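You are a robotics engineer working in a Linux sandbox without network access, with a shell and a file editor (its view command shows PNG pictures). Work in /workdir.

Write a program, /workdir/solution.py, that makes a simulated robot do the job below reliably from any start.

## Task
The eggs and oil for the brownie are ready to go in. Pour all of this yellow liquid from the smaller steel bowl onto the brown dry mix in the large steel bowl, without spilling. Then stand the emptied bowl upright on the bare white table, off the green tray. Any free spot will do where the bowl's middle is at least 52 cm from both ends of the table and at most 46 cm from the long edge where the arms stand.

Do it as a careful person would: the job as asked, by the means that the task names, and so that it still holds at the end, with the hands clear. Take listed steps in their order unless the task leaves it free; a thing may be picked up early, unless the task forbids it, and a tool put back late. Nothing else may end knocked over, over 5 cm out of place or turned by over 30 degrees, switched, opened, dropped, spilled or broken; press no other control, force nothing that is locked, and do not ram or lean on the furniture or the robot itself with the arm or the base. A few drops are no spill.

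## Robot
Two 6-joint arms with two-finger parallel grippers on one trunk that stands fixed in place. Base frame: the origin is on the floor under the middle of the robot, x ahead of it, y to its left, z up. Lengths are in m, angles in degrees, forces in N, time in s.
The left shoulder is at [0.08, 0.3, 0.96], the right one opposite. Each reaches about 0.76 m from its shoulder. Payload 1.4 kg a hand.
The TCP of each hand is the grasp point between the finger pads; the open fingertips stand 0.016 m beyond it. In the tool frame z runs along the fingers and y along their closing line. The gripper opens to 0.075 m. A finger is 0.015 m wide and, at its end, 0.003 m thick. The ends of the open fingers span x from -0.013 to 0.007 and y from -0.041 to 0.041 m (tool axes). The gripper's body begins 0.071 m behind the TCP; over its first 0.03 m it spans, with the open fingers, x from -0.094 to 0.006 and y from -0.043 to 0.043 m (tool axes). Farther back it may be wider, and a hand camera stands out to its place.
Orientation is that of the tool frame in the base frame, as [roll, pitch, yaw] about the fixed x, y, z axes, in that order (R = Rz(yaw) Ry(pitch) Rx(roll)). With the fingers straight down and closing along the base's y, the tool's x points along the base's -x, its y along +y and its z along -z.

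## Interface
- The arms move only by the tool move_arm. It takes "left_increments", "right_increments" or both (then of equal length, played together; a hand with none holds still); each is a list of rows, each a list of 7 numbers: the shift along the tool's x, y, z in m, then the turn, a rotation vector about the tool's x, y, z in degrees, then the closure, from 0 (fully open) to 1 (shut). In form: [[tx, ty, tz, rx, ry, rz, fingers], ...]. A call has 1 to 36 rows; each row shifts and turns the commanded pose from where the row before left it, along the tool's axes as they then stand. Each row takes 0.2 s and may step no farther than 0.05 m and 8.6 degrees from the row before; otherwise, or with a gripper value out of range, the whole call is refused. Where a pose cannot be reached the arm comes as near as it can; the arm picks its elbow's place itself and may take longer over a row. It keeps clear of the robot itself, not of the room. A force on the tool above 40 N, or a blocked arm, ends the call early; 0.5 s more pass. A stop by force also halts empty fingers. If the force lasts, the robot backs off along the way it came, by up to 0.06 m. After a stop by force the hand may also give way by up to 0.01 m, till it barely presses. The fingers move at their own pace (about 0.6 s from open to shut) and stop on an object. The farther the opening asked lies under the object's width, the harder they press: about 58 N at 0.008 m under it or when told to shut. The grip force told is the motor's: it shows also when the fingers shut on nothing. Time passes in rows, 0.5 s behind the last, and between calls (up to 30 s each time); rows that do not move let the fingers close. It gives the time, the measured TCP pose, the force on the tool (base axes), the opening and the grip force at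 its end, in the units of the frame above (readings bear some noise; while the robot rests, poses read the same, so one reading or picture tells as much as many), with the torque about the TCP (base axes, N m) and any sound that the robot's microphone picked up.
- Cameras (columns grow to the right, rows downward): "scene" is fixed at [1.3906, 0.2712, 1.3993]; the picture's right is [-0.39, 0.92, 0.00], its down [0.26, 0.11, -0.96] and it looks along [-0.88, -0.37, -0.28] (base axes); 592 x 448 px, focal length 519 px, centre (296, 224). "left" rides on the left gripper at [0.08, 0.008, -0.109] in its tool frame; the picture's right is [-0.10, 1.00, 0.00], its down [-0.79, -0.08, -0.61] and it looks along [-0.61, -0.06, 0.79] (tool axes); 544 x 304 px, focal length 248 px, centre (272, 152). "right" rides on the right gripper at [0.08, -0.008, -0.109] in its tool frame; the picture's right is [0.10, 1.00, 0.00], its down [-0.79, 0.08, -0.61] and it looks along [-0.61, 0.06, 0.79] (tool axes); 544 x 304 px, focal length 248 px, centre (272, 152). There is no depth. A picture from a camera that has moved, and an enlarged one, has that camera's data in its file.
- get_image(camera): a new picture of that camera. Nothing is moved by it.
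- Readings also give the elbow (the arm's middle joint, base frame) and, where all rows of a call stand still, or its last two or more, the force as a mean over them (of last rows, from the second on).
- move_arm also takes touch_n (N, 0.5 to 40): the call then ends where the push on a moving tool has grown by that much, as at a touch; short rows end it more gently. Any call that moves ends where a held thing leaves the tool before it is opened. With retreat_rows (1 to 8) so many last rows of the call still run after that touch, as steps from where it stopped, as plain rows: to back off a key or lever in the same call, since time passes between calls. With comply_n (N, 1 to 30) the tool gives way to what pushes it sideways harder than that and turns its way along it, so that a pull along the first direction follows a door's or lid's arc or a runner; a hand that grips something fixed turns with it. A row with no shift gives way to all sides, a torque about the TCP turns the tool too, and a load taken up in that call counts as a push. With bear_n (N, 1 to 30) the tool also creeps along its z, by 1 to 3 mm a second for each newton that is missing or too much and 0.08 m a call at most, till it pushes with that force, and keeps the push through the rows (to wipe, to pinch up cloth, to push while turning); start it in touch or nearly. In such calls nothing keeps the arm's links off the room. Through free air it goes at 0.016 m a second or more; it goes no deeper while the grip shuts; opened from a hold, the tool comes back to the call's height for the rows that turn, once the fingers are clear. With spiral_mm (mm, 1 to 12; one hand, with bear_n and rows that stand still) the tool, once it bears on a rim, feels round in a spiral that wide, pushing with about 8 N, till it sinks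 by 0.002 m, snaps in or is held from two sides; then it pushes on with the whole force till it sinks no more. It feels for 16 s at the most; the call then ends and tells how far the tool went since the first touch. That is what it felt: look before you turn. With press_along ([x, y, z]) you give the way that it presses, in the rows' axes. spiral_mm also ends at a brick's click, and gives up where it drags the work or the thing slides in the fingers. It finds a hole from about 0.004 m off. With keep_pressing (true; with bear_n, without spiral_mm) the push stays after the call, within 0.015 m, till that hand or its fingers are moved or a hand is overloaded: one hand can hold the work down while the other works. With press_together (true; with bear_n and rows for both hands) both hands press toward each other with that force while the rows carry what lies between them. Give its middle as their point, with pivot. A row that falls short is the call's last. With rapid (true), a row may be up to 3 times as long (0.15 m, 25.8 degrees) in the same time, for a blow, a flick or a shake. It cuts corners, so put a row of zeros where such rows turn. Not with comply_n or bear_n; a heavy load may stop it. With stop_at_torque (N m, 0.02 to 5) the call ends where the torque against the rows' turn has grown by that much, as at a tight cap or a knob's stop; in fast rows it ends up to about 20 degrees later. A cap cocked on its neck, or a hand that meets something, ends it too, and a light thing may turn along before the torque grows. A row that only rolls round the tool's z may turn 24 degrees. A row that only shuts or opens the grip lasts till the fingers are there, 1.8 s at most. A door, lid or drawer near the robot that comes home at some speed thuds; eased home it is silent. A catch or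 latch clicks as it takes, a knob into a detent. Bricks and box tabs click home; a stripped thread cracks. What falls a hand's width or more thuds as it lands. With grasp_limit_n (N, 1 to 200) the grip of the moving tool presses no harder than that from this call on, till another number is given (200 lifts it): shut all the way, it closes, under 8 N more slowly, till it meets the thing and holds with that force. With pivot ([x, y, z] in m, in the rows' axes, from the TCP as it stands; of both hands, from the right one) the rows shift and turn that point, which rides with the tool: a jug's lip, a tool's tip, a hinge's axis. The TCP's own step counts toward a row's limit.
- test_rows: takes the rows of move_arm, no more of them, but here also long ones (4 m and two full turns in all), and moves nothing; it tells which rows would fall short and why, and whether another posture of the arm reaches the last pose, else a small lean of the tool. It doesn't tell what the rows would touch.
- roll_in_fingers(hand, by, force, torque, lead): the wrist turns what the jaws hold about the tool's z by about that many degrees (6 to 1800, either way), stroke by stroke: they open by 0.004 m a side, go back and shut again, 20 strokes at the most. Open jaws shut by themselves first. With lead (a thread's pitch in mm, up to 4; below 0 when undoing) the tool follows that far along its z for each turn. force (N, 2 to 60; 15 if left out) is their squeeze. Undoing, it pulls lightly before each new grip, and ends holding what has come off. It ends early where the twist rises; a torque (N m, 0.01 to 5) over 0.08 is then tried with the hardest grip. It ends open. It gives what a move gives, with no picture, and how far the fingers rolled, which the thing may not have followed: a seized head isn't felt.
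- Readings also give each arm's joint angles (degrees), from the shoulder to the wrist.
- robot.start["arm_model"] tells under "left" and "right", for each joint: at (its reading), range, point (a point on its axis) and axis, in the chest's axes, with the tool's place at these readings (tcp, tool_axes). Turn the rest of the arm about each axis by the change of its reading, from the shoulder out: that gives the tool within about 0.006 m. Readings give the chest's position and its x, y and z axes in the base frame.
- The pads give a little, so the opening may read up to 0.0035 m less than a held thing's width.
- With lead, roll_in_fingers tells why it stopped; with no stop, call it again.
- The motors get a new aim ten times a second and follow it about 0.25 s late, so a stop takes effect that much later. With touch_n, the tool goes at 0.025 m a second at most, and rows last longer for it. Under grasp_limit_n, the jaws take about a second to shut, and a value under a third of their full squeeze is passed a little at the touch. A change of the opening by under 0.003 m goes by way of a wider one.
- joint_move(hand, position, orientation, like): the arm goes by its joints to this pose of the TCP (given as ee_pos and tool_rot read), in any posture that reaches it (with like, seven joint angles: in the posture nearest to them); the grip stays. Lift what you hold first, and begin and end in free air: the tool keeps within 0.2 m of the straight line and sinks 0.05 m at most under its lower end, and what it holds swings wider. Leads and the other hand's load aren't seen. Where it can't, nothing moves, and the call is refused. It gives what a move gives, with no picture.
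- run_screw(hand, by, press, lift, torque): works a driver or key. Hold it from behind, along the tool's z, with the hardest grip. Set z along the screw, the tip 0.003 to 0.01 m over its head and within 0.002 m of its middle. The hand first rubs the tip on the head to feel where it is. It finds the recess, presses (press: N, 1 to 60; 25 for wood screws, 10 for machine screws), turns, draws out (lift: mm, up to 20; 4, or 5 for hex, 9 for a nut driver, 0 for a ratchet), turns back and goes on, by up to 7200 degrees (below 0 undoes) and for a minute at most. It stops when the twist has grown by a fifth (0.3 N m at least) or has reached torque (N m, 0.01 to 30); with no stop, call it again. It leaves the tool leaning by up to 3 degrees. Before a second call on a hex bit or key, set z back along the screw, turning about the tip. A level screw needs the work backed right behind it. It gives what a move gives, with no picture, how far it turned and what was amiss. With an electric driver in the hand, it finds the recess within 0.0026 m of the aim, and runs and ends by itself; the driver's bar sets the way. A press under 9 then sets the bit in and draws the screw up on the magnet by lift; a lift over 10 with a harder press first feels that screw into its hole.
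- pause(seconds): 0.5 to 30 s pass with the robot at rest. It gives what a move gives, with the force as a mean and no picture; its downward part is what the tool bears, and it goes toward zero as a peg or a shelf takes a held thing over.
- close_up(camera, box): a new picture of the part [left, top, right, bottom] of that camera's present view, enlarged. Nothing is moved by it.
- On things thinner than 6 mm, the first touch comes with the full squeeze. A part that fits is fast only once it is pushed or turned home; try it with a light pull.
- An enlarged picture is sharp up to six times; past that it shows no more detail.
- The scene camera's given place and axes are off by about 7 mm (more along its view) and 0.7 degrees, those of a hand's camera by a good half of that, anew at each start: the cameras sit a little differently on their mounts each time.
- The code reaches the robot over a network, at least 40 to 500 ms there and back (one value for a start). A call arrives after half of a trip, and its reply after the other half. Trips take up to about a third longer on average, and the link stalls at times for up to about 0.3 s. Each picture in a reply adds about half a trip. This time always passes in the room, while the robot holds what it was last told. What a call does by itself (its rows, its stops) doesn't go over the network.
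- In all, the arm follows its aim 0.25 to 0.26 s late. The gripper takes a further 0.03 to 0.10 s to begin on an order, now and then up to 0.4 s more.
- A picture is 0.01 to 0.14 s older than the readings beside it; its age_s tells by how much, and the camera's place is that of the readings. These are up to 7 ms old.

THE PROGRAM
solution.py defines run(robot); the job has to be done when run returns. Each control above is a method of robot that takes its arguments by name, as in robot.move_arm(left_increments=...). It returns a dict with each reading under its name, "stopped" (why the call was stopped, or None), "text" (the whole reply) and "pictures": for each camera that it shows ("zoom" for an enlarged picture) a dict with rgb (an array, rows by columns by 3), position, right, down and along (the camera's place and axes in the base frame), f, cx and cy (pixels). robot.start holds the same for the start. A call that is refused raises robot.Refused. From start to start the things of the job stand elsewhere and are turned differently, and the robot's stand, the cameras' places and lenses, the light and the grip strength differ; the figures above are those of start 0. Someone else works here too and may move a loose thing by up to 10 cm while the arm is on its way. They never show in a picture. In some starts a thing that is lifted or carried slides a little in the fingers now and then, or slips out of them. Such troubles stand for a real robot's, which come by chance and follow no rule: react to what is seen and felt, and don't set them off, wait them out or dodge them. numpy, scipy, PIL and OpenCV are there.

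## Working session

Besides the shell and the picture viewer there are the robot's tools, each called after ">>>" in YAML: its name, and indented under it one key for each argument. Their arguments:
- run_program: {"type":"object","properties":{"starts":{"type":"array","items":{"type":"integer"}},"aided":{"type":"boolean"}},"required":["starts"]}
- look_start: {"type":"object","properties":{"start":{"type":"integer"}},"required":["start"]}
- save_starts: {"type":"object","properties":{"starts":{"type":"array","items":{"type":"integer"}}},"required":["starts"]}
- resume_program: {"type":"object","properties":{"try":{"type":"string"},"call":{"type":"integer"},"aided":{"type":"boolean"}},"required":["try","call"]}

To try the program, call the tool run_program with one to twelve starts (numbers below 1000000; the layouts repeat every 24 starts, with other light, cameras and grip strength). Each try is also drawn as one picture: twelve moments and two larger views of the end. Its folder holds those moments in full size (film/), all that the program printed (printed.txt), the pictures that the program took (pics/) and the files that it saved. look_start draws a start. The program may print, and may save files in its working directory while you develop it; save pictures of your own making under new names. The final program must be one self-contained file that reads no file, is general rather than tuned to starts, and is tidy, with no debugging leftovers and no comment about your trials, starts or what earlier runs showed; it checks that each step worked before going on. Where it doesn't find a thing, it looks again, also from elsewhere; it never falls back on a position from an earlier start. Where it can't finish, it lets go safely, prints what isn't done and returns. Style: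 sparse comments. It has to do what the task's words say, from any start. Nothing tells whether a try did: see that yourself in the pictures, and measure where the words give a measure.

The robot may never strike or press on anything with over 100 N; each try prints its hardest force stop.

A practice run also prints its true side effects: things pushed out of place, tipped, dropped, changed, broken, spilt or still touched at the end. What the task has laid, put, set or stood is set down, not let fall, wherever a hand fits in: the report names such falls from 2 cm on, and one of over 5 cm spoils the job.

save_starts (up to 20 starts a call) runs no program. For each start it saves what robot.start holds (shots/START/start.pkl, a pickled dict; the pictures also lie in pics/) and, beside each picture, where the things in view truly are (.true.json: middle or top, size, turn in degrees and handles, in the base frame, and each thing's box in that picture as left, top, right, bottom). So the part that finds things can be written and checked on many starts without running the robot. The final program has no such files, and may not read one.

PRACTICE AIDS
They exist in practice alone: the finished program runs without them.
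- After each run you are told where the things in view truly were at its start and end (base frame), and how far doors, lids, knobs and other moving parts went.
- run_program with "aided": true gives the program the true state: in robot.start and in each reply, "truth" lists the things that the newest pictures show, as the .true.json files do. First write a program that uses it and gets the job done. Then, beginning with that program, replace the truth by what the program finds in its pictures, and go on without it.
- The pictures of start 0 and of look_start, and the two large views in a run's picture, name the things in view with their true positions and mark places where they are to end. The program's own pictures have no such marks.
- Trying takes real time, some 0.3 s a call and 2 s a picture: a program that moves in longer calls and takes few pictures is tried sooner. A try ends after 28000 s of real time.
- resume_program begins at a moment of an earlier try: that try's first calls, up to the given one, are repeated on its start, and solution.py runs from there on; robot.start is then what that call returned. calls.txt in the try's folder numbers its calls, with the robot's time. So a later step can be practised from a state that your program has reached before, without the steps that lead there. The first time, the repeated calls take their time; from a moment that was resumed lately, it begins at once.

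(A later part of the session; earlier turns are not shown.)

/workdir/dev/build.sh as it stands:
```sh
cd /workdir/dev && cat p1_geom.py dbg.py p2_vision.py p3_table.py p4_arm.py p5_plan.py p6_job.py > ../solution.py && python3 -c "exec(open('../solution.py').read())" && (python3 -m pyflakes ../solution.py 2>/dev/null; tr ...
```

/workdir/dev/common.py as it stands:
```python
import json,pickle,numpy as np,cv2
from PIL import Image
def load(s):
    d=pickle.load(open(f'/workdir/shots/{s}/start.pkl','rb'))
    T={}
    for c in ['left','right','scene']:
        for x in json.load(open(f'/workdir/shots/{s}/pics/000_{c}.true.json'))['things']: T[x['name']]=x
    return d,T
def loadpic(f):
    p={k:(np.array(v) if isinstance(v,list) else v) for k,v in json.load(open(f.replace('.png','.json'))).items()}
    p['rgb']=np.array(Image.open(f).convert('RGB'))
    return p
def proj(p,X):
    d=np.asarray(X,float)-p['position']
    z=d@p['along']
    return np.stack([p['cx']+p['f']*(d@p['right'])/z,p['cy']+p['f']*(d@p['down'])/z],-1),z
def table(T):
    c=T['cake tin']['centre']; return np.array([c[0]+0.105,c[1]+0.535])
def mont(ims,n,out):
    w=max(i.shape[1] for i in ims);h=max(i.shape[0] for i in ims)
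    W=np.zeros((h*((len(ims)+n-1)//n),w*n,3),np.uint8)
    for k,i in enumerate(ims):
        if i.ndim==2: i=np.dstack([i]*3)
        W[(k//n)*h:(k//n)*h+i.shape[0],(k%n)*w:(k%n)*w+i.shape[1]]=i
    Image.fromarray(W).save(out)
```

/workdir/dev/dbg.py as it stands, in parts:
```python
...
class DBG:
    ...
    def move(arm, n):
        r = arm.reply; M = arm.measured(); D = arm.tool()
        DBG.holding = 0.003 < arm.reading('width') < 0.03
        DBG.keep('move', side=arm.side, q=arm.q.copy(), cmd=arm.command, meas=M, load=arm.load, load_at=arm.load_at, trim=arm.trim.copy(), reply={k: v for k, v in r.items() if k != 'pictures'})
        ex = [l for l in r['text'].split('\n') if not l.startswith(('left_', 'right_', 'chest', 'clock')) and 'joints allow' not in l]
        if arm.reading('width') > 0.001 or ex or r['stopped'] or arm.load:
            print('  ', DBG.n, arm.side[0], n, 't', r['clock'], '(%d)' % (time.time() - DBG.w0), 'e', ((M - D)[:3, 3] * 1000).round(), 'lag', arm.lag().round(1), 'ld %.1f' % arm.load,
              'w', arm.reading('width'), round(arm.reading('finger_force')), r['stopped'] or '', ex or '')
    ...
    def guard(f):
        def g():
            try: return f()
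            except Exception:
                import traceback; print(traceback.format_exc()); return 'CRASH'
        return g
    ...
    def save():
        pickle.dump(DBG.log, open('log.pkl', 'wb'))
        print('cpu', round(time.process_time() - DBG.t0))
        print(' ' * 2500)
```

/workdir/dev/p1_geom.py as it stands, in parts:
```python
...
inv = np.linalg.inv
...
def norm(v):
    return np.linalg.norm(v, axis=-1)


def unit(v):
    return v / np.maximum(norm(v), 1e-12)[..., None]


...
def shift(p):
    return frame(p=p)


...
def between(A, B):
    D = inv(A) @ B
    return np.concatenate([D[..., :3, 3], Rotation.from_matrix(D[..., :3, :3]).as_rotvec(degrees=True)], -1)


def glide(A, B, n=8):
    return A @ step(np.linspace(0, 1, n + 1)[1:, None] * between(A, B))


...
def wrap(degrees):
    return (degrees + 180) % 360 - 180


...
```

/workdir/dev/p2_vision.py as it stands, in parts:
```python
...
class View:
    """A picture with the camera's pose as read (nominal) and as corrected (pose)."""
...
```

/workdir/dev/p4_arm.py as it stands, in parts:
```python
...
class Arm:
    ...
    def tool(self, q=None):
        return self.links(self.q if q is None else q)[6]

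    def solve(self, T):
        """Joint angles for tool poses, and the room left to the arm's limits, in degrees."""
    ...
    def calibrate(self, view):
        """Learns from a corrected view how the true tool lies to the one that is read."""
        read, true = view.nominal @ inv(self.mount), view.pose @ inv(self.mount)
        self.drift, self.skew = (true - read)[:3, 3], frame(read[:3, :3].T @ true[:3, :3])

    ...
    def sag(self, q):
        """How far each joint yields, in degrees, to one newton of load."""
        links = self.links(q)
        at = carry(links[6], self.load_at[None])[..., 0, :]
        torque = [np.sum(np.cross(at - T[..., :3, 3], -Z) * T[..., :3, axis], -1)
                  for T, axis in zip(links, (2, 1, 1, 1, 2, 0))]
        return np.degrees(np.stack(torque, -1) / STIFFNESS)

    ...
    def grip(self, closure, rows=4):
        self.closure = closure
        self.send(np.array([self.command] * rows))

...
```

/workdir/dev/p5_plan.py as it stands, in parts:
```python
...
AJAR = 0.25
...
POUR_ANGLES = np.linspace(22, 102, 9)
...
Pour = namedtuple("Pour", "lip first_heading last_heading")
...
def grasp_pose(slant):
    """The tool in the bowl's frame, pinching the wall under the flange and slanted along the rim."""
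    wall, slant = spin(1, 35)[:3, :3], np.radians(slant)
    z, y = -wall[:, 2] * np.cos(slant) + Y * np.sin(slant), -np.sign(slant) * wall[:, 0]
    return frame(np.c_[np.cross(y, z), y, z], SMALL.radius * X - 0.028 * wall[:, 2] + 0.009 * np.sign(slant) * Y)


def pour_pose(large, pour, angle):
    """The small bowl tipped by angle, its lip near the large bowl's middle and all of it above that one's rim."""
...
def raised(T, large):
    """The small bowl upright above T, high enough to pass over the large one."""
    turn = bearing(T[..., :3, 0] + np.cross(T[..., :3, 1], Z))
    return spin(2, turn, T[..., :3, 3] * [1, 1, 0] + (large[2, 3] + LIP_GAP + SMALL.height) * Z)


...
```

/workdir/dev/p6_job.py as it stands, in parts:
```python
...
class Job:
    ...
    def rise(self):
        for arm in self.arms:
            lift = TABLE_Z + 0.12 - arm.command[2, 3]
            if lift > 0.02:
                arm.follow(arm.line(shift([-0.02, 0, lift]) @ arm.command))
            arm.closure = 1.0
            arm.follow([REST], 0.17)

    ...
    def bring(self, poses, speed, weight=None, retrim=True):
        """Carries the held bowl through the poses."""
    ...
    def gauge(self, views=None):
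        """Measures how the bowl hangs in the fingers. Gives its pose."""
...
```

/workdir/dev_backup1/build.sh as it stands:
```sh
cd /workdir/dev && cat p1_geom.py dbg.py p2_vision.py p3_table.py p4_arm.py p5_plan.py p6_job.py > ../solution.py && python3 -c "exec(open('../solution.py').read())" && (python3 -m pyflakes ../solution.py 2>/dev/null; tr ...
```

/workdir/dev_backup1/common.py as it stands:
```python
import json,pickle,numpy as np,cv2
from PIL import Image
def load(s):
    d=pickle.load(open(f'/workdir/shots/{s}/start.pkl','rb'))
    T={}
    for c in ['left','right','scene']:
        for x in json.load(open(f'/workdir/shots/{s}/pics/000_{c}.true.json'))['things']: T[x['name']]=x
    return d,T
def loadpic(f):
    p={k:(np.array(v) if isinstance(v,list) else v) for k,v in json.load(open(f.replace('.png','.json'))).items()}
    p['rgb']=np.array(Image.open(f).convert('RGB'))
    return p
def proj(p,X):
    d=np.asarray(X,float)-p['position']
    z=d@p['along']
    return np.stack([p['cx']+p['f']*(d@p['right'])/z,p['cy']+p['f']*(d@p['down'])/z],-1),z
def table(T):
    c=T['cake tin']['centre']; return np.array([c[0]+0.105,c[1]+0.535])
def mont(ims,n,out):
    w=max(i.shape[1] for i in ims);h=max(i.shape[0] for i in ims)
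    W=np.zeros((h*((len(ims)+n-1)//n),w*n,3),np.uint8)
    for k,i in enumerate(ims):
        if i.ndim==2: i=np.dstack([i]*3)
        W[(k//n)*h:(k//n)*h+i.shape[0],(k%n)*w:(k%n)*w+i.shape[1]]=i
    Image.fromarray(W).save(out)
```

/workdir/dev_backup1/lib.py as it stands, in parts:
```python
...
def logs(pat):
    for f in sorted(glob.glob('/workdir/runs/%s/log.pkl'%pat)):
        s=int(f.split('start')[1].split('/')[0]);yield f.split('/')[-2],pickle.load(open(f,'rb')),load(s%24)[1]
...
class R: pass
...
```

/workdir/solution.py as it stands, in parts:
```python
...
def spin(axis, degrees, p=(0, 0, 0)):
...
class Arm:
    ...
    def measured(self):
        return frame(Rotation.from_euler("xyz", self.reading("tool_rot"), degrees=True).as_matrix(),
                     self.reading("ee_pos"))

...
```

```bash
cd /workdir/dev && cat > mkresume.py <<'EOF'
# usage: mkresume.py RUN CALL body.py  -> ../solution.py with the job's state at that call embedded
from lib import *
import base64
name,log,T=next(logs(sys.argv[1]));n=int(sys.argv[2])
st={}
for e in log:
    if e['n']<=n:
        if e['kind']=='move': st[e['side']]={k:e[k] for k in('q','cmd','load','load_at','trim')};st['side']=e['side']
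        if e['kind']=='survey': st['scene']=e['scene']['pose'];st['small']=e['small'];st['large']=e['large']
        if e['kind']=='draw' and e['tag']=='inspect': st['insp']=(e['views'][0]['nominal'],e['views'][0]['pose']);st['home']=e['bowls'][0][1]
        if e['kind']=='draw' and e['tag']=='refresh': st['eye']=e['views'][0]['pose']
S=dict(log[0]['start']);S.pop('truth',0);S['pictures']={k:dict(v,rgb=np.zeros((2,2,3),'u1')) for k,v in S['pictures'].items()};st['start']=S
src=''.join(open(f).read() for f in 'p1_geom.py dbg.py p2_vision.py p3_table.py p4_arm.py p5_plan.py p6_job.py'.split())
src+='''
import base64
ST=pickle.loads(base64.b64decode(%r))
def run(robot):
    robot=DBG.wrap(robot);now=robot.start;robot.start=ST['start'];DBG.log[0]['start']=ST['start']
    job=Job(robot)
    for a in job.arms:
        s=ST[a.side];a.q,a.command,a.load,a.load_at,a.trim=s['q'],s['cmd'],s['load'],s['load_at'],s['trim'];a.closure=1.0;a.reply=now
    job.arm,job.watcher=sorted(job.arms,key=lambda a:a.side!=ST['side'])
    job.scene=View(dict(ST['start']['pictures']['scene'],rgb=np.zeros((448,592,3))),ST['scene']);job.eye=ST['eye'];job.large=ST['large'];job.small=job.home=ST['home']
    v=copy(job.scene);v.nominal,v.pose=ST['insp'];job.arm.calibrate(v)
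    DBG.guard(lambda:body(robot,job,job.arm))();DBG.save()
'''%base64.b64encode(pickle.dumps(st))+open(sys.argv[3]).read()
open('../solution.py','w').write(src)
EOF
cat > b1.py <<'EOF'
def body(robot,job,arm):
    def own(): 
        robot.close_up(camera=arm.side,box=[150,60,400,260])
    arm.closure=AJAR
    own();arm.grip(1.0,6);own()
    job.hold=grasp_pose(54);arm.load_at=(inv(job.hold)@[0,0,-.06,1])[:3]
    away=unit((job.small-job.large)[:3,3]*[1,1,0]);rise=np.array([.002,.008,.016,.03])
    job.bring(shift(rise[:,None]*(Z+.6*away))@job.small,.04,7*np.array([.6,1,1,1]),False);own()
    job.gauge()
    job.bring(glide(job.small,raised(job.small,job.large)),.07);own()
    job.gauge()
    P=glide(job.small,pour_pose(job.large,Pour(-135,110,130),POUR_ANGLES)[0])
    job.bring(P[:3],.06);own()
    job.bring(P[3:6],.06);own()
    job.bring(P[::-1][2:],.06);own()
    job.gauge()
    print('stationary');arm.grip(1.0,10);own()
EOF
python3 mkresume.py 011_start60 31 b1.py; sed -n 29,33p ../runs/011_start60/calls.txt
```

```text
29 76.3 s move_arm
30 76.8 s get_image
31 77.5 s close_up
32 81.2 s move_arm
33 85.6 s move_arm
```

>>> resume_program:
  try: "011_start60"
  call: 31
  aided: true

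```text
start 60: the program ran to its end; ended at 97 s after 12 calls; force stops 0; side effects: egg bowl was dropped, not set down; picture: runs/012_start60/film.png
truly, at the start (base frame, m): small mixing bowl middle [0.508, -0.211, 0.95], turned 90.0 degrees; large mixing bowl middle [0.548, 0.034, 0.961], turned 90.0 degrees; white table top [0.62, -0.1, 0.9], turned 90.0 degrees; hazelnut dish middle [0.52, 0.395, 0.923], turned 90.0 degrees; cocoa tin middle [0.44, 0.5, 0.963], turned 75.0 degrees; serving tray middle [0.545, -0.078, 0.915], turned 90.0 degrees; fork middle [0.6, 0.093, 0.98], turned -111.0 degrees; cake tin middle [0.515, -0.635, 0.937], turned 90.0 degrees; large hanging ring middle [0.658, -0.067, 0.992], turned to 33.2 degrees (shut 8.0, open 100.0); split ring middle [0.672, -0.071, 0.973], turned to 0.0 degrees (shut -70.0, open 70.0)
truly, at the end (base frame, m): small mixing bowl middle [0.512, -0.255, 0.965], turned 100.0 degrees; large mixing bowl middle [0.548, 0.033, 0.961], turned 90.0 degrees; white table top [0.62, -0.1, 0.9], turned 90.0 degrees; small hanging ring middle [0.42, -0.203, 0.96], turned to 73.9 degrees (shut 8.0, open 100.0); large hanging ring middle [0.658, -0.068, 0.992], turned to 33.4 degrees (shut 8.0, open 100.0); split ring middle [0.672, -0.072, 0.973], turned to 0.0 degrees (shut -70.0, open 70.0); serving tray middle [0.545, -0.079, 0.915], turned 90.0 degrees; fork middle [0.599, 0.092, 0.98], turned -111.0 degrees; cereal bowl middle [0.698, -0.547, 0.931], turned 90.0 degrees
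truly, parts that move: large hanging ring turns from 8 (shut) to 100 (open) degrees: 33.2 at the start, 33.2 to 33.4 on the way, 33.4 at the end; split ring turns from -70 (shut) to 70 (open) degrees: 0 at the start, 0 to 0 on the way, 0 at the end; small hanging ring turns from 8 (shut) to 100 (open) degrees: 90.3 at the start, 73.9 to 90.3 on the way, 73.9 at the end
```

```bash
cd /workdir; cut -c1-170 runs/012_start60/printed.txt | head -24; ls runs/012_start60/pics/*.png; cd dev; python3 -c "
from common import *
import glob
ims=[]
for f in sorted(glob.glob('../runs/012_start60/pics/*.png')):
    p=loadpic(f)
    if 'zoom' in f and p['position'][0]<1: ims.append(cv2.resize(p['rgb'],(500,400)));print(f)
mont(ims,3,'/tmp/a.png')"
```

```text
   2 r 6 t 81.0 (146) e [1. 1. 2.] lag [ 0.   0.2 -0.3  0.8 -0.2  0.1] ld 0.0 w 0.0108 58  
   4 r 17 t 86.1 (172) e [7. 2. 3.] lag [-0.2 -0.7 -0.3  3.  -0.  -1.6] ld 7.0 w 0.0108 59  
      held TRUE-this [8. 6. 1.] tilt 2/0 room 52.0 45.0
     7 gauge S d [-1. -3. -5.] 1.4 sc 0.82 [0.73 0.92] TRUE-this [1. 5. 1.] tilt 2/3
      hold [ 0.086  0.009 -0.016] [-0.674  0.554 -0.489] yellow 0.568 nan
   8 r 13 t 92.1 (198) e [-1. -0. 11.] lag [ 0.3  1.2 -0.2  1.1 -0.4 -0.3] ld 7.0 w 0.0108 58  
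      held TRUE-this [1. 5. 5.] tilt 3/0 room 59.0 55.0
     11 gauge S d [ 3.  4. -7.] 3.9 sc 0.79 [0.76 0.82] TRUE-this [1. 3. 0.] tilt 3/2
      hold [ 0.09   0.009 -0.014] [-0.671  0.598 -0.438] yellow nan nan
   12 r 8 t 97.1 (356) e [ 6.  2. 66.] lag [ 1.   2.4  2.3  7.2 -2.5 -3. ] ld 7.0 w 0.0 44 stopped in row 8 (right hand): the held thing left the tool; the commanded pose
Traceback (most recent call last):
  File "solution.py", line 195, in g
    try: return f()
                ~^^
  File "solution.py", line 1181, in <lambda>
    DBG.guard(lambda:body(robot,job,job.arm))();DBG.save()
                     ~~~~^^^^^^^^^^^^^^^^^^^
  File "solution.py", line 1194, in body
    job.bring(P[:3],.06);own()
    ~~~~~~~~~^^^^^^^^^^^
  File "solution.py", line 1037, in bring
    arm.follow(path, speed, weight, arm.retrim() if retrim else None)
    ~~~~~~~~~~^^^^^^^^^^^^^^^^^^^^^^^^^^^^^^^^^^^^^^^^^^^^^^^^^^^^^^^
  File "solution.py", line 649, in follow
runs/012_start60/pics/042_zoom.png
runs/012_start60/pics/043_zoom.png
runs/012_start60/pics/046_zoom.png
runs/012_start60/pics/049_zoom.png
runs/012_start60/pics/050_left.png
runs/012_start60/pics/051_zoom.png
runs/012_start60/pics/054_zoom.png
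runs/012_start60/pics/055_left.png
runs/012_start60/pics/056_zoom.png
../runs/012_start60/pics/043_zoom.png
../runs/012_start60/pics/046_zoom.png
../runs/012_start60/pics/049_zoom.png
../runs/012_start60/pics/054_zoom.png
```

View /tmp/a.png

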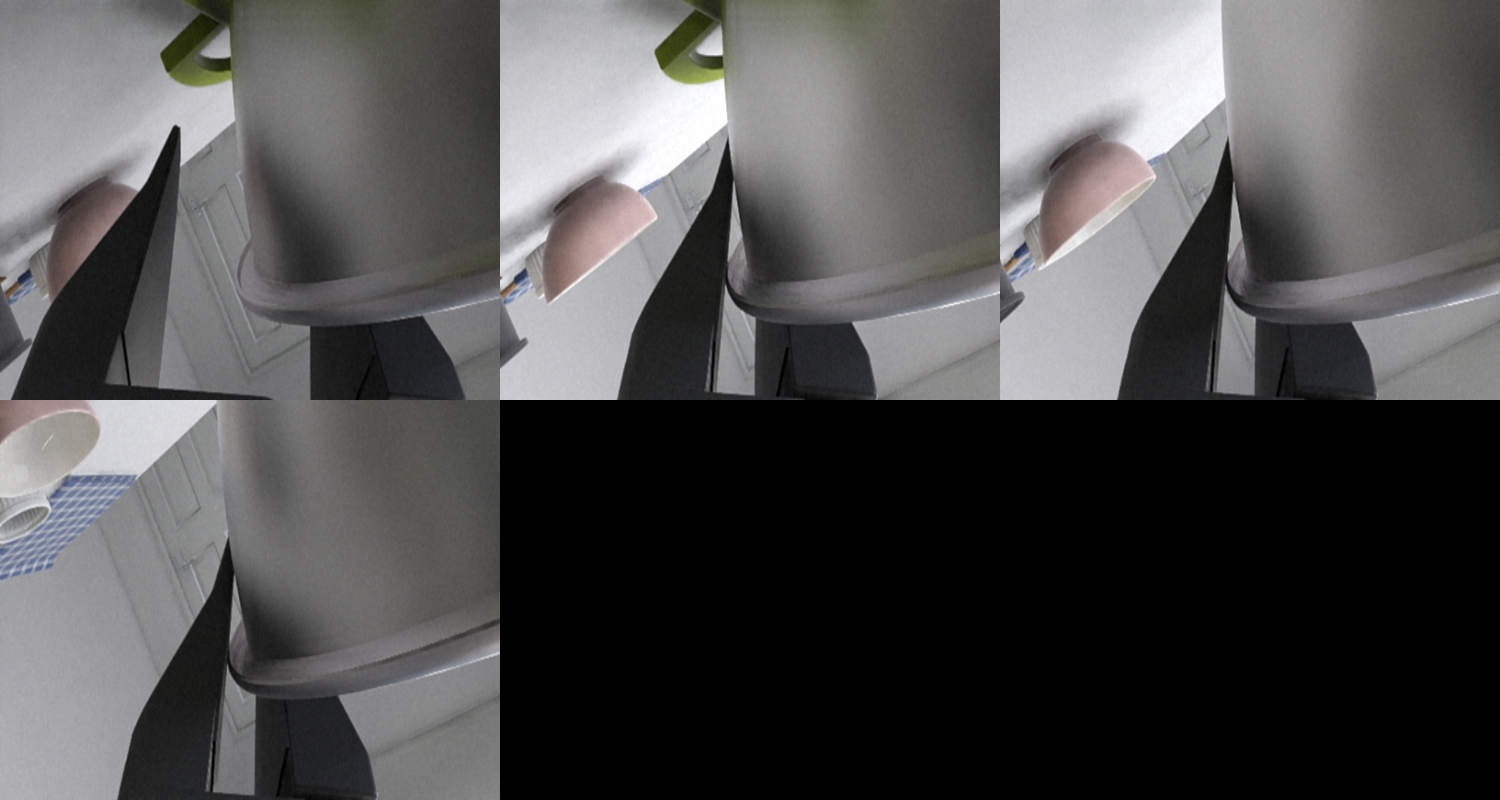

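```bash
cd /workdir && grep -h " gauge" runs/011_start{55,49,69,70,64}/printed.txt | awk '$1<60' | sed 's/TRUE-this/T/' | tr -s ' ' | cut -c1-100; cd dev; cat show.py; python3 show.py 011_start55 2 41 44
```

```text
 35 gauge S d [ 0. -0. 2.] 4.6 sc 0.81 [0.73 0.9 ] T [ 1. -3. 1.] tilt 5/6
 38 gauge S d [ 2. -2. 0.] 0.1 sc 0.73 [0.63 0.82] T [-0. -2. 1.] tilt 1/2
 41 gauge S d [-25. -1. 8.] 0.3 sc 0.50 [0.47 0.53] T [26. -3. -6.] tilt 25/23
 44 gauge S d [-20. -4. 20.] 10.3 sc 0.48 [0.61 0.36] T [ 43. -9. -20.] tilt 44/32
 47 gauge S d [-7. -6. 22.] 16.5 sc 0.30 [0.43 0.18] T [ 36. -24. -18.] tilt 73/50
 47 gauge S d [-65. -40. -65.] 27.8 sc 0.42 [0.54 0.3 ] T [119. 14. 48.] tilt 73/81
 53 gauge S d [-13. 24. -10.] 10.1 sc 0.48 [0.32 0.65] T [ 64. -34. -11.] tilt 33/30
 55 gauge S d [ 0. 0. -0.] 0.1 sc 0.48 [0.32 0.65] T [ 63. -34. -11.] tilt 33/30
 58 gauge S d [ 23. 35. -29.] 3.8 sc 0.46 [0.23 0.7 ] T [ 39. -61. 19.] tilt 4/3
 33 gauge S d [-1. -2. -3.] 5.1 sc 0.75 [0.67 0.84] T [ 2. -5. 1.] tilt 6/6
 36 gauge S d [-4. -3. -1.] 0.4 sc 0.70 [0.69 0.71] T [ 4. -3. 2.] tilt 2/2
 39 gauge S d [ 6. -0. -8.] 6.0 sc 0.66 [0.58 0.74] T [-5. 1. 5.] tilt 26/28
 42 gauge S d [-9. 10. 3.] 5.2 sc 0.84 [0.83 0.85] T [ 3. -5. 1.] tilt 41/40
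 46 gauge S d [ 1. -8. -3.] 0.6 sc 0.75 [0.7 0.79] T [ 5. -4. 2.] tilt 3/2
 49 gauge S d [ 3. -2. 1.] 0.4 sc 0.78 [0.69 0.87] T [ 3. -2. 2.] tilt 2/1
 53 gauge S d [0. 3. 4.] 0.9 sc 0.81 [0.77 0.85] T [ 2. -2. 2.] tilt 1/0
 35 gauge S d [1. 7. 1.] 2.0 sc 0.75 [0.65 0.84] T [-2. -6. -1.] tilt 3/3
 38 gauge S d [-2. -8. -1.] 0.3 sc 0.67 [0.67 0.67] T [-1. 2. 1.] tilt 2/2
 41 gauge S d [ 6. 8. -2.] 2.2 sc 0.83 [0.8 0.85] T [-4. -5. -2.] tilt 22/21
 44 gauge S d [ 0. -1. 4.] 1.9 sc 0.85 [0.8 0.9] T [-2. -3. -3.] tilt 45/45
 47 gauge S d [ 1. -4. 5.] 0.5 sc 0.80 [0.77 0.84] T [-3. -1. -2.] tilt 62/61
 53 gauge S d [-0. 12. -1.] 2.5 sc 0.81 [0.75 0.86] T [-5. -6. -2.] tilt 22/21
 55 gauge S d [ 4. 14. -34.] 1.9 sc 0.18 [0.18 0.18] T [-189. -299. 27.] tilt 5/19
 55 gauge S d [ 69. -31. -6.] 32.7 sc 0.37 [0.45 0.29] T [-235. -267. -3.] tilt 5/27
 59 gauge S d [ 3. 5. -8.] 2.2 sc 0.52 [0.7 0.35] T [ -4. -21. -0.] tilt 16/21
 33 gauge S d [-4. 4. -4.] 2.8 sc 0.79 [0.69 0.89] T [ 0. -4. 1.] tilt 3/4
 36 gauge S d [-1. -3. -0.] 0.9 sc 0.71 [0.68 0.74] T [ 3. -2. 2.] tilt 2/3
 39 gauge S d [ 5. 2. -3.] 0.5 sc 0.84 [0.82 0.86] T [-2. -3. 2.] tilt 22/22
 42 gauge S d [ 0. 3. -2.] 1.7 sc 0.80 [0.79 0.81] T [-2. -2. 1.] tilt 43/44
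 45 gauge S d [-1. 1. 3.] 0.9 sc 0.81 [0.81 0.81] T [-2. -1. 0.] tilt 62/61
 51 gauge S d [-1. 1. 1.] 1.4 sc 0.84 [0.81 0.87] T [-2. -4. 1.] tilt 22/21
 53 gauge S d [ 1. 35. -33.] 11.0 sc 0.21 [0.15 0.26] T [-178. 274. -5.] tilt 9/11
 53 gauge S d [ 27. 57. -53.] 31.9 sc 0.28 [0.11 0.45] T [-223. 239. 10.] tilt 9/27
 57 gauge S d [-1. -1. -2.] 1.4 sc 0.65 [0.54 0.76] T [-0. -4. 0.] tilt 6/7
 33 gauge S d [2. 3. 4.] 5.2 sc 0.79 [0.7 0.88] T [ 3. -2. 1.] tilt 6/6
 36 gauge S d [ 6. -3. 1.] 0.8 sc 0.73 [0.75 0.72] T [-2. -1. 2.] tilt 2/2
 39 gauge S d [-2. 7. 3.] 2.8 sc 0.87 [0.84 0.9 ] T [-0. -3. 1.] tilt 21/20
 42 gauge S d [ 2. -2. 5.] 2.4 sc 0.69 [0.56 0.82] T [-2. -3. -0.] tilt 43/45
 45 gauge S d [ 2. -3. 8.] 1.6 sc 0.59 [0.52 0.65] T [-2. -3. -2.] tilt 61/62
 51 gauge S d [-4. 14. -4.] 3.4 sc 0.86 [0.83 0.9 ] T [-0. -4. 0.] tilt 20/20
 53 gauge S d [-15. 3. -16.] 4.8 sc 0.24 [0.14 0.35] T [-170. 271. -16.] tilt 8/21
 53 gauge S d [-32. 63. -69.] 32.6 sc 0.40 [0.21 0.59] T [-169. 187. 36.] tilt 8/27
 57 gauge S d [ 0. 2. -7.] 0.9 sc 0.72 [0.62 0.83] T [-1. -1. -0.] tilt 5/6
from lib import *
# show.py run ncols n[:k] ...
for name,log,T in logs(sys.argv[1]):
    ims=[]
    for a in sys.argv[3:]:
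        n,*k=a.split(':')
        for e in log:
            if e['kind']=='draw' and e['n']==int(n):
                for j,d in enumerate(e['views']):
                    if k and j!=int(k[0]): continue
                    im=drawn(mk(d),[(SMALL if s else LARGE,P) for s,P in e['bowls']])
                    ims.append(cv2.resize(im,None,fx=304/im.shape[0],fy=304/im.shape[0],interpolation=cv2.INTER_AREA))
    mont(ims,int(sys.argv[2]),'/tmp/a.png')
```

View /tmp/a.png

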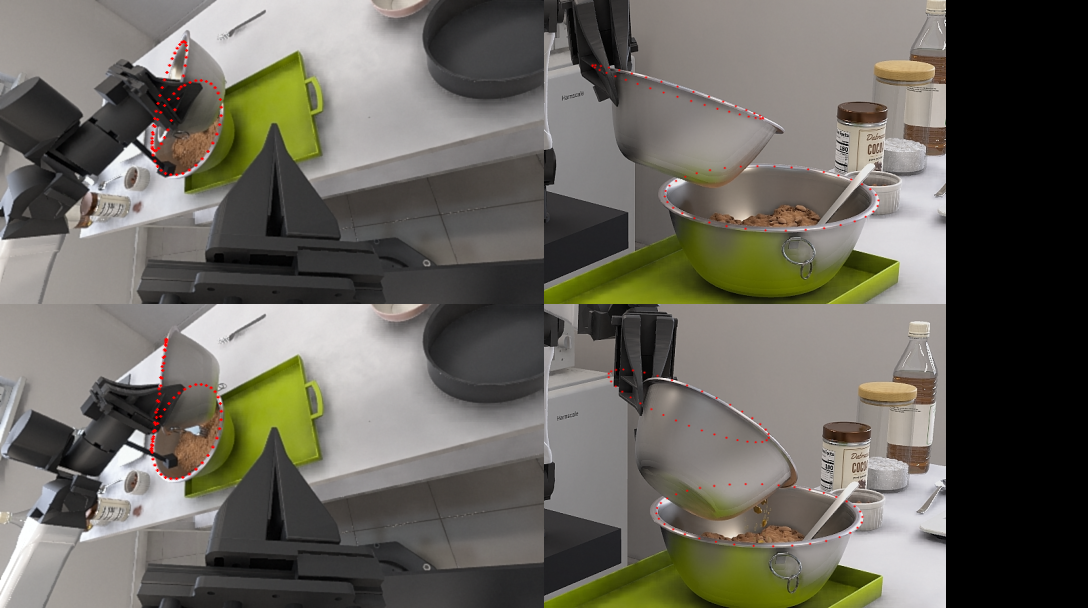

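```bash
cd /workdir/dev && cat > t10.py <<'EOF'
from lib import *
D=[]
for name,log,T in list(logs('011*'))+list(logs('009*')):
    r=R();r.start=log[0]['start'];A={s:Arm(r,s) for s in('left','right')};prev={}
    k=0
    for e in log:
        if e['kind']!='move': continue
        a=A[e['side']];s=e['reply']['stopped'];qm=a.solve(e['meas'])[0];qc=a.solve(e['cmd'])[0]
        if s or norm(between(e['meas'],e['cmd'])[:3])>.15: break
        if e['load']>0:
            a.load_at=e['load_at'];k+=1
            D.append((e['load'],k,a.sag(qm),qm-qc,qm-prev[e['side']][0],qc-prev[e['side']][1]))
            if k<=4: print(name[4:],k,'%.1f'%e['load'],'sag7',(7*a.sag(qm)).round(1)[1:],'is',(qm-qc).round(1)[1:],'dq',(qm-prev[e['side']][0]).round()[1:],'%d/%d'%(1000*norm(between(e['meas'],a.tool(qm-7*a.sag(qm)))[:3]),1000*norm(between(e['meas'],e['cmd'])[:3])))
        prev[e['side']]=qm,qc
for nm,sel in(('full',lambda d:d[0]>6.5),('empty',lambda d:d[0]<3.1)):
  for j in range(1,6):
    E=[d for d in D if sel(d)]
    M=np.array([[d[2][j],-np.tanh(d[4][j]/1.5)] for d in E]);y=np.array([d[3][j] for d in E]);c=np.linalg.lstsq(M,y,rcond=None)[0]
    print(nm,j,c,(y-M@c).std().round(2),len(E))
EOF
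python3 t10.py
```

```text
start49 1 7.0 sag7 [ 2.2  2.2  7.9 -3.2 -3.8] is [ 2.6  2.8  5.1 -3.  -2.5] dq [-1. -5.  5.  3. -0.] 66/62
start49 2 7.0 sag7 [ 2.2  2.2  8.4 -2.6 -3.6] is [ 1.2  2.5  5.6 -2.4 -2.8] dq [ -1. -32.  32.  -5.  -4.] 65/49
start49 3 7.0 sag7 [ 2.8  2.4 10.2  1.3 -3.1] is [ 1.5  2.6  7.8  1.4 -2.6] dq [ 19. -22.  -3. -50.   3.] 78/59
start55 1 7.0 sag7 [ 2.7  2.4  9.7 -1.  -3.9] is [ 2.3  3.   7.2 -1.3 -3. ] dq [-0. -6.  3.  2. -1.] 85/75
start55 2 7.0 sag7 [ 2.7  2.4  9.4 -0.8 -3.6] is [ 1.5  2.8  6.9 -1.1 -2.7] dq [  0. -32.  33.  -3.  -3.] 78/61
start55 3 7.0 sag7 [ 2.5  2.2  8.5 -0.9 -2.2] is [ 1.7  1.9  7.1 -1.9 -2.6] dq [ -1.  -4.  -3.  19. -38.] 71/57
start55 4 6.8 sag7 [ 2.7  2.5 10.   0.5 -1.4] is [ 3.2  1.5  8.7  0.2 -1.8] dq [ -6.  19. -28. -30.  -9.] 79/70
start58 1 7.0 sag7 [ 1.7  2.5 10.  -1.6 -3.7] is [ 1.6  3.   7.  -1.3 -2.6] dq [-3. -5.  3.  5. -2.] 72/61
start58 2 7.0 sag7 [ 1.6  2.3  9.3 -1.5 -3.5] is [ 0.8  3.   6.3 -1.2 -2.6] dq [  8. -35.  30.  -1.  -7.] 61/50
start58 3 7.0 sag7 [ 2.6  2.3  9.  -1.1 -2.7] is [ 1.4  2.4  6.4 -1.4 -2.4] dq [ 44. -44. -10.   6. -32.] 72/54
start58 4 6.8 sag7 [ 2.7  2.4  9.6  0.5 -1.6] is [ 3.2  0.8  8.5  0.4 -1.6] dq [ -2.   5. -11. -15. -17.] 75/64
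start60 1 7.0 sag7 [ 2.1  2.2  8.  -2.7 -4.1] is [ 2.6  2.5  5.6 -2.6 -2.6] dq [-2. -5.  5.  3.  0.] 67/62
start60 2 7.0 sag7 [ 2.1  2.2  8.1 -2.6 -4. ] is [ 1.1  2.9  5.1 -2.3 -2.9] dq [ -2. -30.  32.  -2.  -2.] 64/51
start64 1 7.0 sag7 [ 2.2  2.1  7.1 -3.8 -3.5] is [ 2.4  3.   5.6 -3.4 -2.5] dq [-1. -4.  4.  3. -0.] 62/63
start64 2 7.0 sag7 [ 2.2  2.1  7.3 -3.3 -3.4] is [ 1.   3.   5.8 -2.3 -2.7] dq [ -1. -31.  31.  -4.  -4.] 59/51
start64 3 7.0 sag7 [ 2.9  2.3  9.4  0.9 -3. ] is [ 1.1  3.6  7.3  1.4 -3.5] dq [ 22. -31.   4. -41.   5.] 73/61
start64 4 6.8 sag7 [ 3.   2.4  9.8  1.2 -2.2] is [ 3.3  1.   9.4  1.  -2.5] dq [ -1.  11. -27.  -9. -26.] 78/69
start69 1 7.0 sag7 [ 2.5  2.2  7.8 -2.8 -4. ] is [ 2.7  2.6  5.9 -3.  -3. ] dq [-1. -4.  4.  2.  0.] 72/69
start69 2 7.0 sag7 [ 2.5  2.2  7.8 -2.7 -3.9] is [ 1.4  2.9  5.4 -2.4 -2.8] dq [ -2. -28.  30.  -1.  -2.] 68/56
start69 3 7.0 sag7 [ 2.8  2.1  8.3  2.5 -3. ] is [ 1.9  1.6  7.3  2.1 -3.3] dq [ 23. -40.  26. -62.  15.] 63/49
start69 4 6.8 sag7 [ 2.8  2.1  7.4  2.3 -1.8] is [ 2.2  2.5  5.9  1.9 -2.2] dq [  2.   5. -23. -10. -32.] 57/50
start70 1 7.0 sag7 [ 2.2  2.2  7.9 -2.6 -3.9] is [ 2.6  2.6  5.5 -3.1 -2.8] dq [-1. -5.  5.  3. -0.] 67/63
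start70 2 7.0 sag7 [ 2.2  2.3  8.3 -2.2 -3.8] is [ 1.3  3.   5.4 -2.5 -3. ] dq [ -4. -29.  31.  -5.  -1.] 67/55
start70 3 7.0 sag7 [ 2.8  2.5 10.1  0.1 -3. ] is [ 2.1  2.   8.6 -0.4 -2.6] dq [ 17. -21.  -4. -29.  -9.] 83/67
start70 4 6.8 sag7 [ 2.8  2.5 10.2  0.5 -1.7] is [ 3.4  0.8  9.3  0.1 -1.9] dq [ -1.   7. -16.  -7. -22.] 82/71
start0 1 7.0 sag7 [ 2.2  2.4  9.2 -2.1 -3.5] is [ 2.6  2.8  7.5 -1.8 -2.3] dq [-2. -4.  4.  3. -1.] 73/70
start0 2 7.0 sag7 [ 2.2  2.4  9.4 -2.  -3.6] is [ 1.4  2.8  7.3 -1.6 -2.6] dq [  1. -30.  28.   0.  -0.] 70/59
start0 3 7.0 sag7 [ 2.9  2.3  9.8  0.5 -3.2] is [ 1.6  3.4  7.4  0.4 -2.6] dq [ 36. -45.   4. -23. -15.] 79/65
start0 4 6.8 sag7 [ 3.   2.5 10.2  1.  -2.4] is [ 3.4  2.   8.7  0.5 -2.1] dq [ -1.  10. -22.  -7. -24.] 83/77
full 1 [5.555 0.544] 0.58 29
full 2 [6.182 0.71 ] 0.51 29
full 3 [5.548 0.541] 0.58 29
full 4 [6.375 0.071] 0.34 29
full 5 [ 5.517 -0.056] 0.46 29
empty 1 [2.049 0.394] 0.43 33
empty 2 [2.292 0.411] 0.44 33
empty 3 [2.37  0.477] 0.34 33
empty 4 [2.598 0.201] 0.33 33
empty 5 [2.325 0.313] 0.25 33
```

```bash
cd /workdir/dev && bash build.sh && cat >> ../solution.py <<'EOF'
def run(robot):
    a=Arm(robot,'left');a.closure=1.0
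    def go(P,tag):
        P=np.array(P)
        steps=between(np.concatenate([[a.command],P[:-1]]),P)
        t=a.reply['clock']
        a.reply=r=robot.move_arm(left_increments=[x+[1.0] for x in steps.tolist()]);a.command=P[-1]
        d=between(a.measured(),a.command)
        print(tag,'%.1fs %d/%.1f'%(r['clock']-t,norm(d[:3])*1000,norm(d[3:])),(a.solve(a.measured())[0]-a.solve(a.command)[0]).round(1),r['left_force'],(r['stopped'] or '')[:50])
        if r['stopped']: a.command=a.measured()
        return r['stopped']
    def jm(T):
        t=a.reply['clock']
        a.reply=r=robot.joint_move(hand='left',position=T[:3,3].tolist(),orientation=Rotation.from_matrix(T[:3,:3]).as_euler('xyz',degrees=True).tolist());a.command=T
        print('jm %.1fs'%(r['clock']-t),between(T,a.measured())*[1000,1000,1000,1,1,1],r['stopped'],[l for l in r['text'].split('\n') if not l.startswith(('left_','right_','chest','clock'))])
    for pitch in (40,25):
        def P(z): return spin(1,90+pitch,[.56,.3,.9+z])
        jm(P(.15));go(glide(P(.15),P(.0),10),'down')
        for z in np.arange(-.04,-.13,-.007):
            if go(glide(a.command,P(z),2),'z%.3f'%z): break
        go(glide(a.command,P(.05),10),'up');jm(P(.05))
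        go(np.r_[glide(a.command,P(z-.015),12),[P(z-.015)]*10,glide(P(z-.015),P(z+.02),2)],'deep, stay, relax')
        go(glide(a.command,P(.05),10),'up');jm(P(.05))
        go(np.r_[glide(a.command,P(z+.02),12),[P(z+.02)]*20],'stay under')
        go(glide(a.command,P(.15),12),'up')
EOF
```

```text
(no output)
```

>>> run_program:
  starts: [22]
  aided: true

```text
start 22: the program ran to its end; ended at 51 s after 25 calls; force stops 5, the hardest at 57 N; side effects: none; picture: runs/013_start22/film.png
truly, at the start (base frame, m): small mixing bowl middle [0.532, -0.298, 0.95], turned 90.0 degrees; large mixing bowl middle [0.572, -0.053, 0.961], turned 90.0 degrees; hazelnut dish middle [0.47, 0.445, 0.923], turned 90.0 degrees; lid middle [0.39, 0.55, 1.02], turned 75.0 degrees; cocoa tin middle [0.39, 0.55, 0.963], turned 75.0 degrees; cake tin middle [0.465, -0.585, 0.937], turned 90.0 degrees; silicone spatula middle [0.465, -0.745, 0.906], turned -178.0 degrees; cereal bowl middle [0.648, -0.497, 0.931], turned 90.0 degrees; fork middle [0.624, 0.006, 0.98], turned -111.0 degrees
truly, at the end (base frame, m): small mixing bowl middle [0.532, -0.298, 0.95], turned 90.0 degrees; large mixing bowl middle [0.572, -0.053, 0.961], turned 90.0 degrees; hazelnut dish middle [0.47, 0.445, 0.923], turned 90.0 degrees; cake tin middle [0.465, -0.585, 0.937], turned 90.0 degrees; kitchen scale middle [0.685, 0.525, 0.909], turned 90.0 degrees; lid middle [0.39, 0.55, 1.02], turned 75.0 degrees; fork middle [0.624, 0.006, 0.98], turned -111.0 degrees; cocoa tin middle [0.39, 0.55, 0.963], turned 75.0 degrees; silicone spatula middle [0.465, -0.745, 0.906], turned -178.0 degrees; spoon middle [0.515, 0.65, 0.909], turned 98.0 degrees; cereal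 bowl middle [0.648, -0.497, 0.931], turned 90.0 degrees
jm 1.1s [ 0.571 -1.3   -2.392  0.259  0.099  0.386] None []
down 2.7s 5/0.4 [-0.  -0.7  0.1  0.3 -0.1  0.1] [-2.4, -0.4, 2.9] 
z-0.040 1.1s 42/2.3 [ 0.1 -5.  -2.2  4.8 -0.2  0.2] [-3.9, -1.0, 22.5] 
z-0.047 1.0s 49/2.3 [ 0.1 -5.9 -2.7  6.2 -0.2  0.2] [-4.9, -0.3, 26.9] 
z-0.054 1.1s 56/2.4 [ 0.1 -6.8 -3.1  7.5 -0.2  0.2] [-7.0, 0.1, 30.0] 
z-0.061 1.0s 58/1.9 [-0.1 -7.3 -3.5  8.9 -0.2  0.2] [-6.4, -0.1, 32.6] 
z-0.068 1.1s 65/1.9 [ 0.  -8.3 -3.9 10.2 -0.3  0.2] [-7.5, -0.2, 36.4] 
z-0.075 1.1s 78/1.8 [ -0.1 -10.2  -4.6  13.   -0.5   0.1] [0.2, -0.6, 2.1] stopped in row 2 (left hand): the force on the too
up 2.6s 13/0.5 [-0.2  1.   1.6 -2.1  0.2  0.1] [-6.1, 0.3, -3.0] 
jm 0.9s [8.153 0.    4.752 0.052 0.8   0.13 ] None ['stops so far: 1, the hardest at 43 N']
deep, stay, relax 3.0s 58/1.6 [-0.1 -6.9 -4.   9.4  0.   0.2] [0.7, -0.1, 1.8] stopped in row 12 (left hand): the force on the to
up 2.6s 14/0.4 [-0.   1.2  1.6 -2.5 -0.1  0.2] [-0.9, -0.7, -2.7] 
jm 0.9s [ 7.972 -0.2    5.123  0.052  0.7    0.13 ] None ['stops so far: 2, the hardest at 48 N']
stay under 7.1s 57/2.4 [ 0.  -6.7 -3.5  7.8 -0.1  0.1] [-6.4, -0.3, 29.1] 
up 3.1s 8/0.8 [-0.1  0.7  0.4 -0.3 -0.  -0.1] [-1.5, -0.9, -2.8] 
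jm 1.1s [ 1.119 -0.6    3.28  -0.11   0.5    0.044] None ['stops so far: 2, the hardest at 48 N']
down 2.6s 39/1.5 [ 0.1 -5.5 -2.1  6.  -0.2  0.2] [-10.6, 0.9, 26.2] 
z-0.040 1.1s 75/0.1 [ -0.  -12.5  -4.4  16.9  -0.    0.1] [-0.5, -0.4, 1.0] stopped in row 2 (left hand): the force on the too
up 2.7s 5/1.0 [-0.   0.9  0.9 -2.8 -0.1  0.1] [-2.7, -0.3, -2.1] 
jm 0.8s [ 9.419 -0.4    2.516  0.071  1.1    0.131] None ['stops so far: 3, the hardest at 57 N']
deep, stay, relax 2.5s 59/1.5 [-0.1 -8.9 -3.2 10.6 -0.2  0.2] [-1.7, -1.1, 3.1] stopped in row 9 (left hand): the force on the too
up 2.7s 6/0.9 [-0.1  1.   1.1 -2.9 -0.1  0.2] [0.4, 0.3, -3.0] 
jm 0.8s [ 9.812 -0.1    2.148  0.061  1.1    0.175] None ['stops so far: 4, the hardest at 57 N']
stay under 3.2s 57/0.7 [-0.1 -8.8 -3.5 11.7 -0.1  0.3] [-1.5, -0.3, 1.9] stopped in row 13 (left hand): the force on the to
up 3.1s 12/0.5 [ 0.2  0.4  2.6 -3.5 -0.3  0.3] [-0.8, -0.8, -3.6]
```

```bash
cd /workdir/dev && grep "^option" ../runs/011_start65/printed.txt | head -4; cat > b1.py <<'EOF'
def body(robot,job,arm):
    job.hold=grasp_pose(54);arm.load_at=(inv(job.hold)@[0,0,-.06,1])[:3]
    def go(tag,*a):
        try: job.bring(*a)
        except Upset as e:
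            print(e);T=arm.command
            arm.reply=r=robot.joint_move(hand=arm.side,position=T[:3,3].tolist(),orientation=Rotation.from_matrix(T[:3,:3]).as_euler('xyz',degrees=True).tolist());DBG.move(arm,0)
        d=between(arm.measured(),arm.command);print('@',tag,'%d/%.1f'%(norm(d[:3])*1000,norm(d[3:])),(arm.solve(arm.measured())[0]-arm.solve(arm.command)[0]).round(1))
    away=unit((job.small-job.large)[:3,3]*[1,1,0]);rise=np.array([.002,.008,.016,.03])
    go('lift',shift(rise[:,None]*(Z+.6*away))@job.small,.04,5.7*np.array([.6,1,1,1]),False)
    go('up',glide(job.small,shift(.03*Z)@job.small),.07)
    for k in range(4):
        go('out',glide(job.small,shift([.02,-.03,0])@job.small),.07)
    for k in range(2):
        go('in',glide(job.small,shift([-.01,.015,.01])@job.small),.03)
    go('still',glide(job.small,shift([0,0,.001])@job.small),.003,None,False)
    job.gauge()
EOF
python3 mkresume.py 011_start65 32 b1.py
```

```text
option right 42 [0.202   inf 0.086] -120.0 [ -90 -180 -230] [ 0.486 -0.268] -130.0 0.062
option right 54 [0.08    inf 0.091] -110.0 [ -90 -180 -230] [ 0.486 -0.268] -150.0 0.062
option left 42 [0.457 0.051 1.279] -180.0 [-120   70  110] [ 0.438 -0.208] 150.0 0.018
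option left 54 [0.213 0.022 0.773] -170.0 [-135   70   90] [ 0.45 -0.22] 160.0 0.024
```

>>> resume_program:
  try: "011_start65"
  call: 32
  aided: true

```text
start 65: the program ran to its end; ended at 125 s after 14 calls; force stops 0; side effects: egg bowl is still touched; picture: runs/014_start65/film.png
truly, at the start (base frame, m): small mixing bowl middle [0.582, -0.031, 0.95], turned 90.0 degrees; large mixing bowl middle [0.622, 0.214, 0.961], turned 90.0 degrees; white table top [0.62, 0.0, 0.9], turned 90.0 degrees; cake tin middle [0.515, -0.535, 0.937], turned 90.0 degrees; serving tray middle [0.619, 0.102, 0.915], turned 90.0 degrees; fork middle [0.674, 0.273, 0.98], turned -111.0 degrees; cereal bowl middle [0.698, -0.447, 0.931], turned 90.0 degrees; silicone spatula middle [0.515, -0.695, 0.906], turned -178.0 degrees
truly, at the end (base frame, m): small mixing bowl middle [0.646, -0.142, 0.977], turned 95.0 degrees; large mixing bowl middle [0.622, 0.214, 0.961], turned 90.0 degrees; white table top [0.62, 0.0, 0.9], turned 90.0 degrees; serving tray middle [0.619, 0.102, 0.915], turned 90.0 degrees; cereal bowl middle [0.698, -0.447, 0.931], turned 90.0 degrees; large hanging ring middle [0.732, 0.113, 0.992], turned to 34.0 degrees (shut 8.0, open 100.0); split ring middle [0.745, 0.109, 0.973], turned to 0.0 degrees (shut -70.0, open 70.0); cake tin middle [0.515, -0.535, 0.937], turned 90.0 degrees
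truly, parts that move: large hanging ring turns from 8 (shut) to 100 (open) degrees: 33.2 at the start, 33.2 to 34 on the way, 34 at the end; split ring turns from -70 (shut) to 70 (open) degrees: 0 at the start, 0 to 0 on the way, 0 at the end
```

```bash
cd /workdir; grep -v held runs/014_start65/printed.txt | tr -s ' ' | cut -c1-150 | head -40
```

```text
 !! moved 1 small mixing bowl [0.583, -0.023, 0.953] [0.585, -0.041, 0.984] 96.0 6
 1 l 19 t 81.7 (212) e [ 2. -1. 1.] lag [-0.1 -0.1 -0.6 1.7 0.2 -0.2] ld 5.7 w 0.0102 60 
@ lift 74/13.2 [ 0.1 1.9 2.9 7.2 -1. -2.9]
 2 l 3 t 83.2 (216) e [ 2. -1. -10.] lag [-0. -1.1 -0.1 0.7 -0. 0.1] ld 5.7 w 0.0102 60 
@ up 83/14.2 [ 0.1 3. 2.9 7. -0.9 -3. ]
 3 l 4 t 84.9 (225) e [-3. 2. 9.] lag [ 0. 1.3 -0.6 0.1 -0. -0.2] ld 5.7 w 0.0102 60 
@ out 74/13.1 [ 0. 1.5 3.5 7.1 -1. -2.8]
 4 l 4 t 86.6 (231) e [-0. -2. 5.] lag [ 0.2 0.2 0.3 0.2 -0.1 -0.3] ld 5.7 w 0.0102 60 
@ out 74/12.7 [-0.1 1.9 3. 6.9 -0.9 -2.6]
 5 l 4 t 88.3 (236) e [1. 0. 5.] lag [-0.1 -0.6 2. -1.3 0.2 0.2] ld 5.7 w 0.0102 60 
@ out 72/12.9 [ 0. 2.6 1. 8.2 -1.2 -2.8]
 6 l 10 t 91.2 (245) e [ 1. 3. -25.] lag [-0.2 1.6 -7.1 2.7 -0.4 -0.4] ld 5.7 w 0.0102 60 
@ out 31/6.8 [ 0.2 0.9 -0.2 5.1 -0.7 -2.4]
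 7 l 4 t 93.0 (251) e [ 2. -0. -40.] lag [ 0.1 1. -8.8 4.1 -0.4 -0.8] ld 5.7 w 0.0102 60 
@ in 24/4.5 [ 0.1 0.3 1.6 1.8 -0.4 -1.8]
 8 l 28 t 100.1 (284) e [-18. 4. -41.] lag [ 0.4 -5.1 7.3 -11.1 1.1 2.9] ld 5.7 w 0.0102 60 stopped in row 28 (left hand): the arm was blocked; the co
the left arm stopped early (stopped in row 28 (left hand): the arm was blocked; the commanded pose is now the measured one)
 9 l 0 t 101.3 (329) e [ 1. -0. 0.] lag [-0. -0.2 0.2 0.3 -0.1 -0.1] ld 5.7 w 0.0102 60 ['stops so far: 1']
@ in 71/12.4 [ 0. 2.9 1.7 6.8 -1.1 -2.8]
 10 l 33 t 108.8 (435) e [ 4. -5. 2.] lag [ 0.1 1. -2.9 3.8 0. -0.5] ld 5.7 w 0.0102 60 ['stops so far: 1']
 11 l 33 t 116.3 (458) e [ 0. -2. -27.] lag [ 0.1 -3.7 3.1 -2.1 -0. -0.8] ld 5.7 w 0.0102 60 ['stops so far: 1']
 12 l 33 t 123.8 (480) e [ -1. -3. -39.] lag [ 0.2 -3. 0. -1. 0. -0.8] ld 5.7 w 0.0102 60 ['stops so far: 1']
@ still 50/8.9 [-0.2 6. -7.2 9.2 -1.1 -2.6]
 14 gauge S d [-4. 14. 1.] 5.1 sc 0.54 [0.2 0.88] TRUE-this [ 2. -8. -2.] tilt 3/4
 hold [ 0.091 0.009 -0.016] [-0.682 0.503 -0.531] yellow 0.135 nan
cpu 1
 
```

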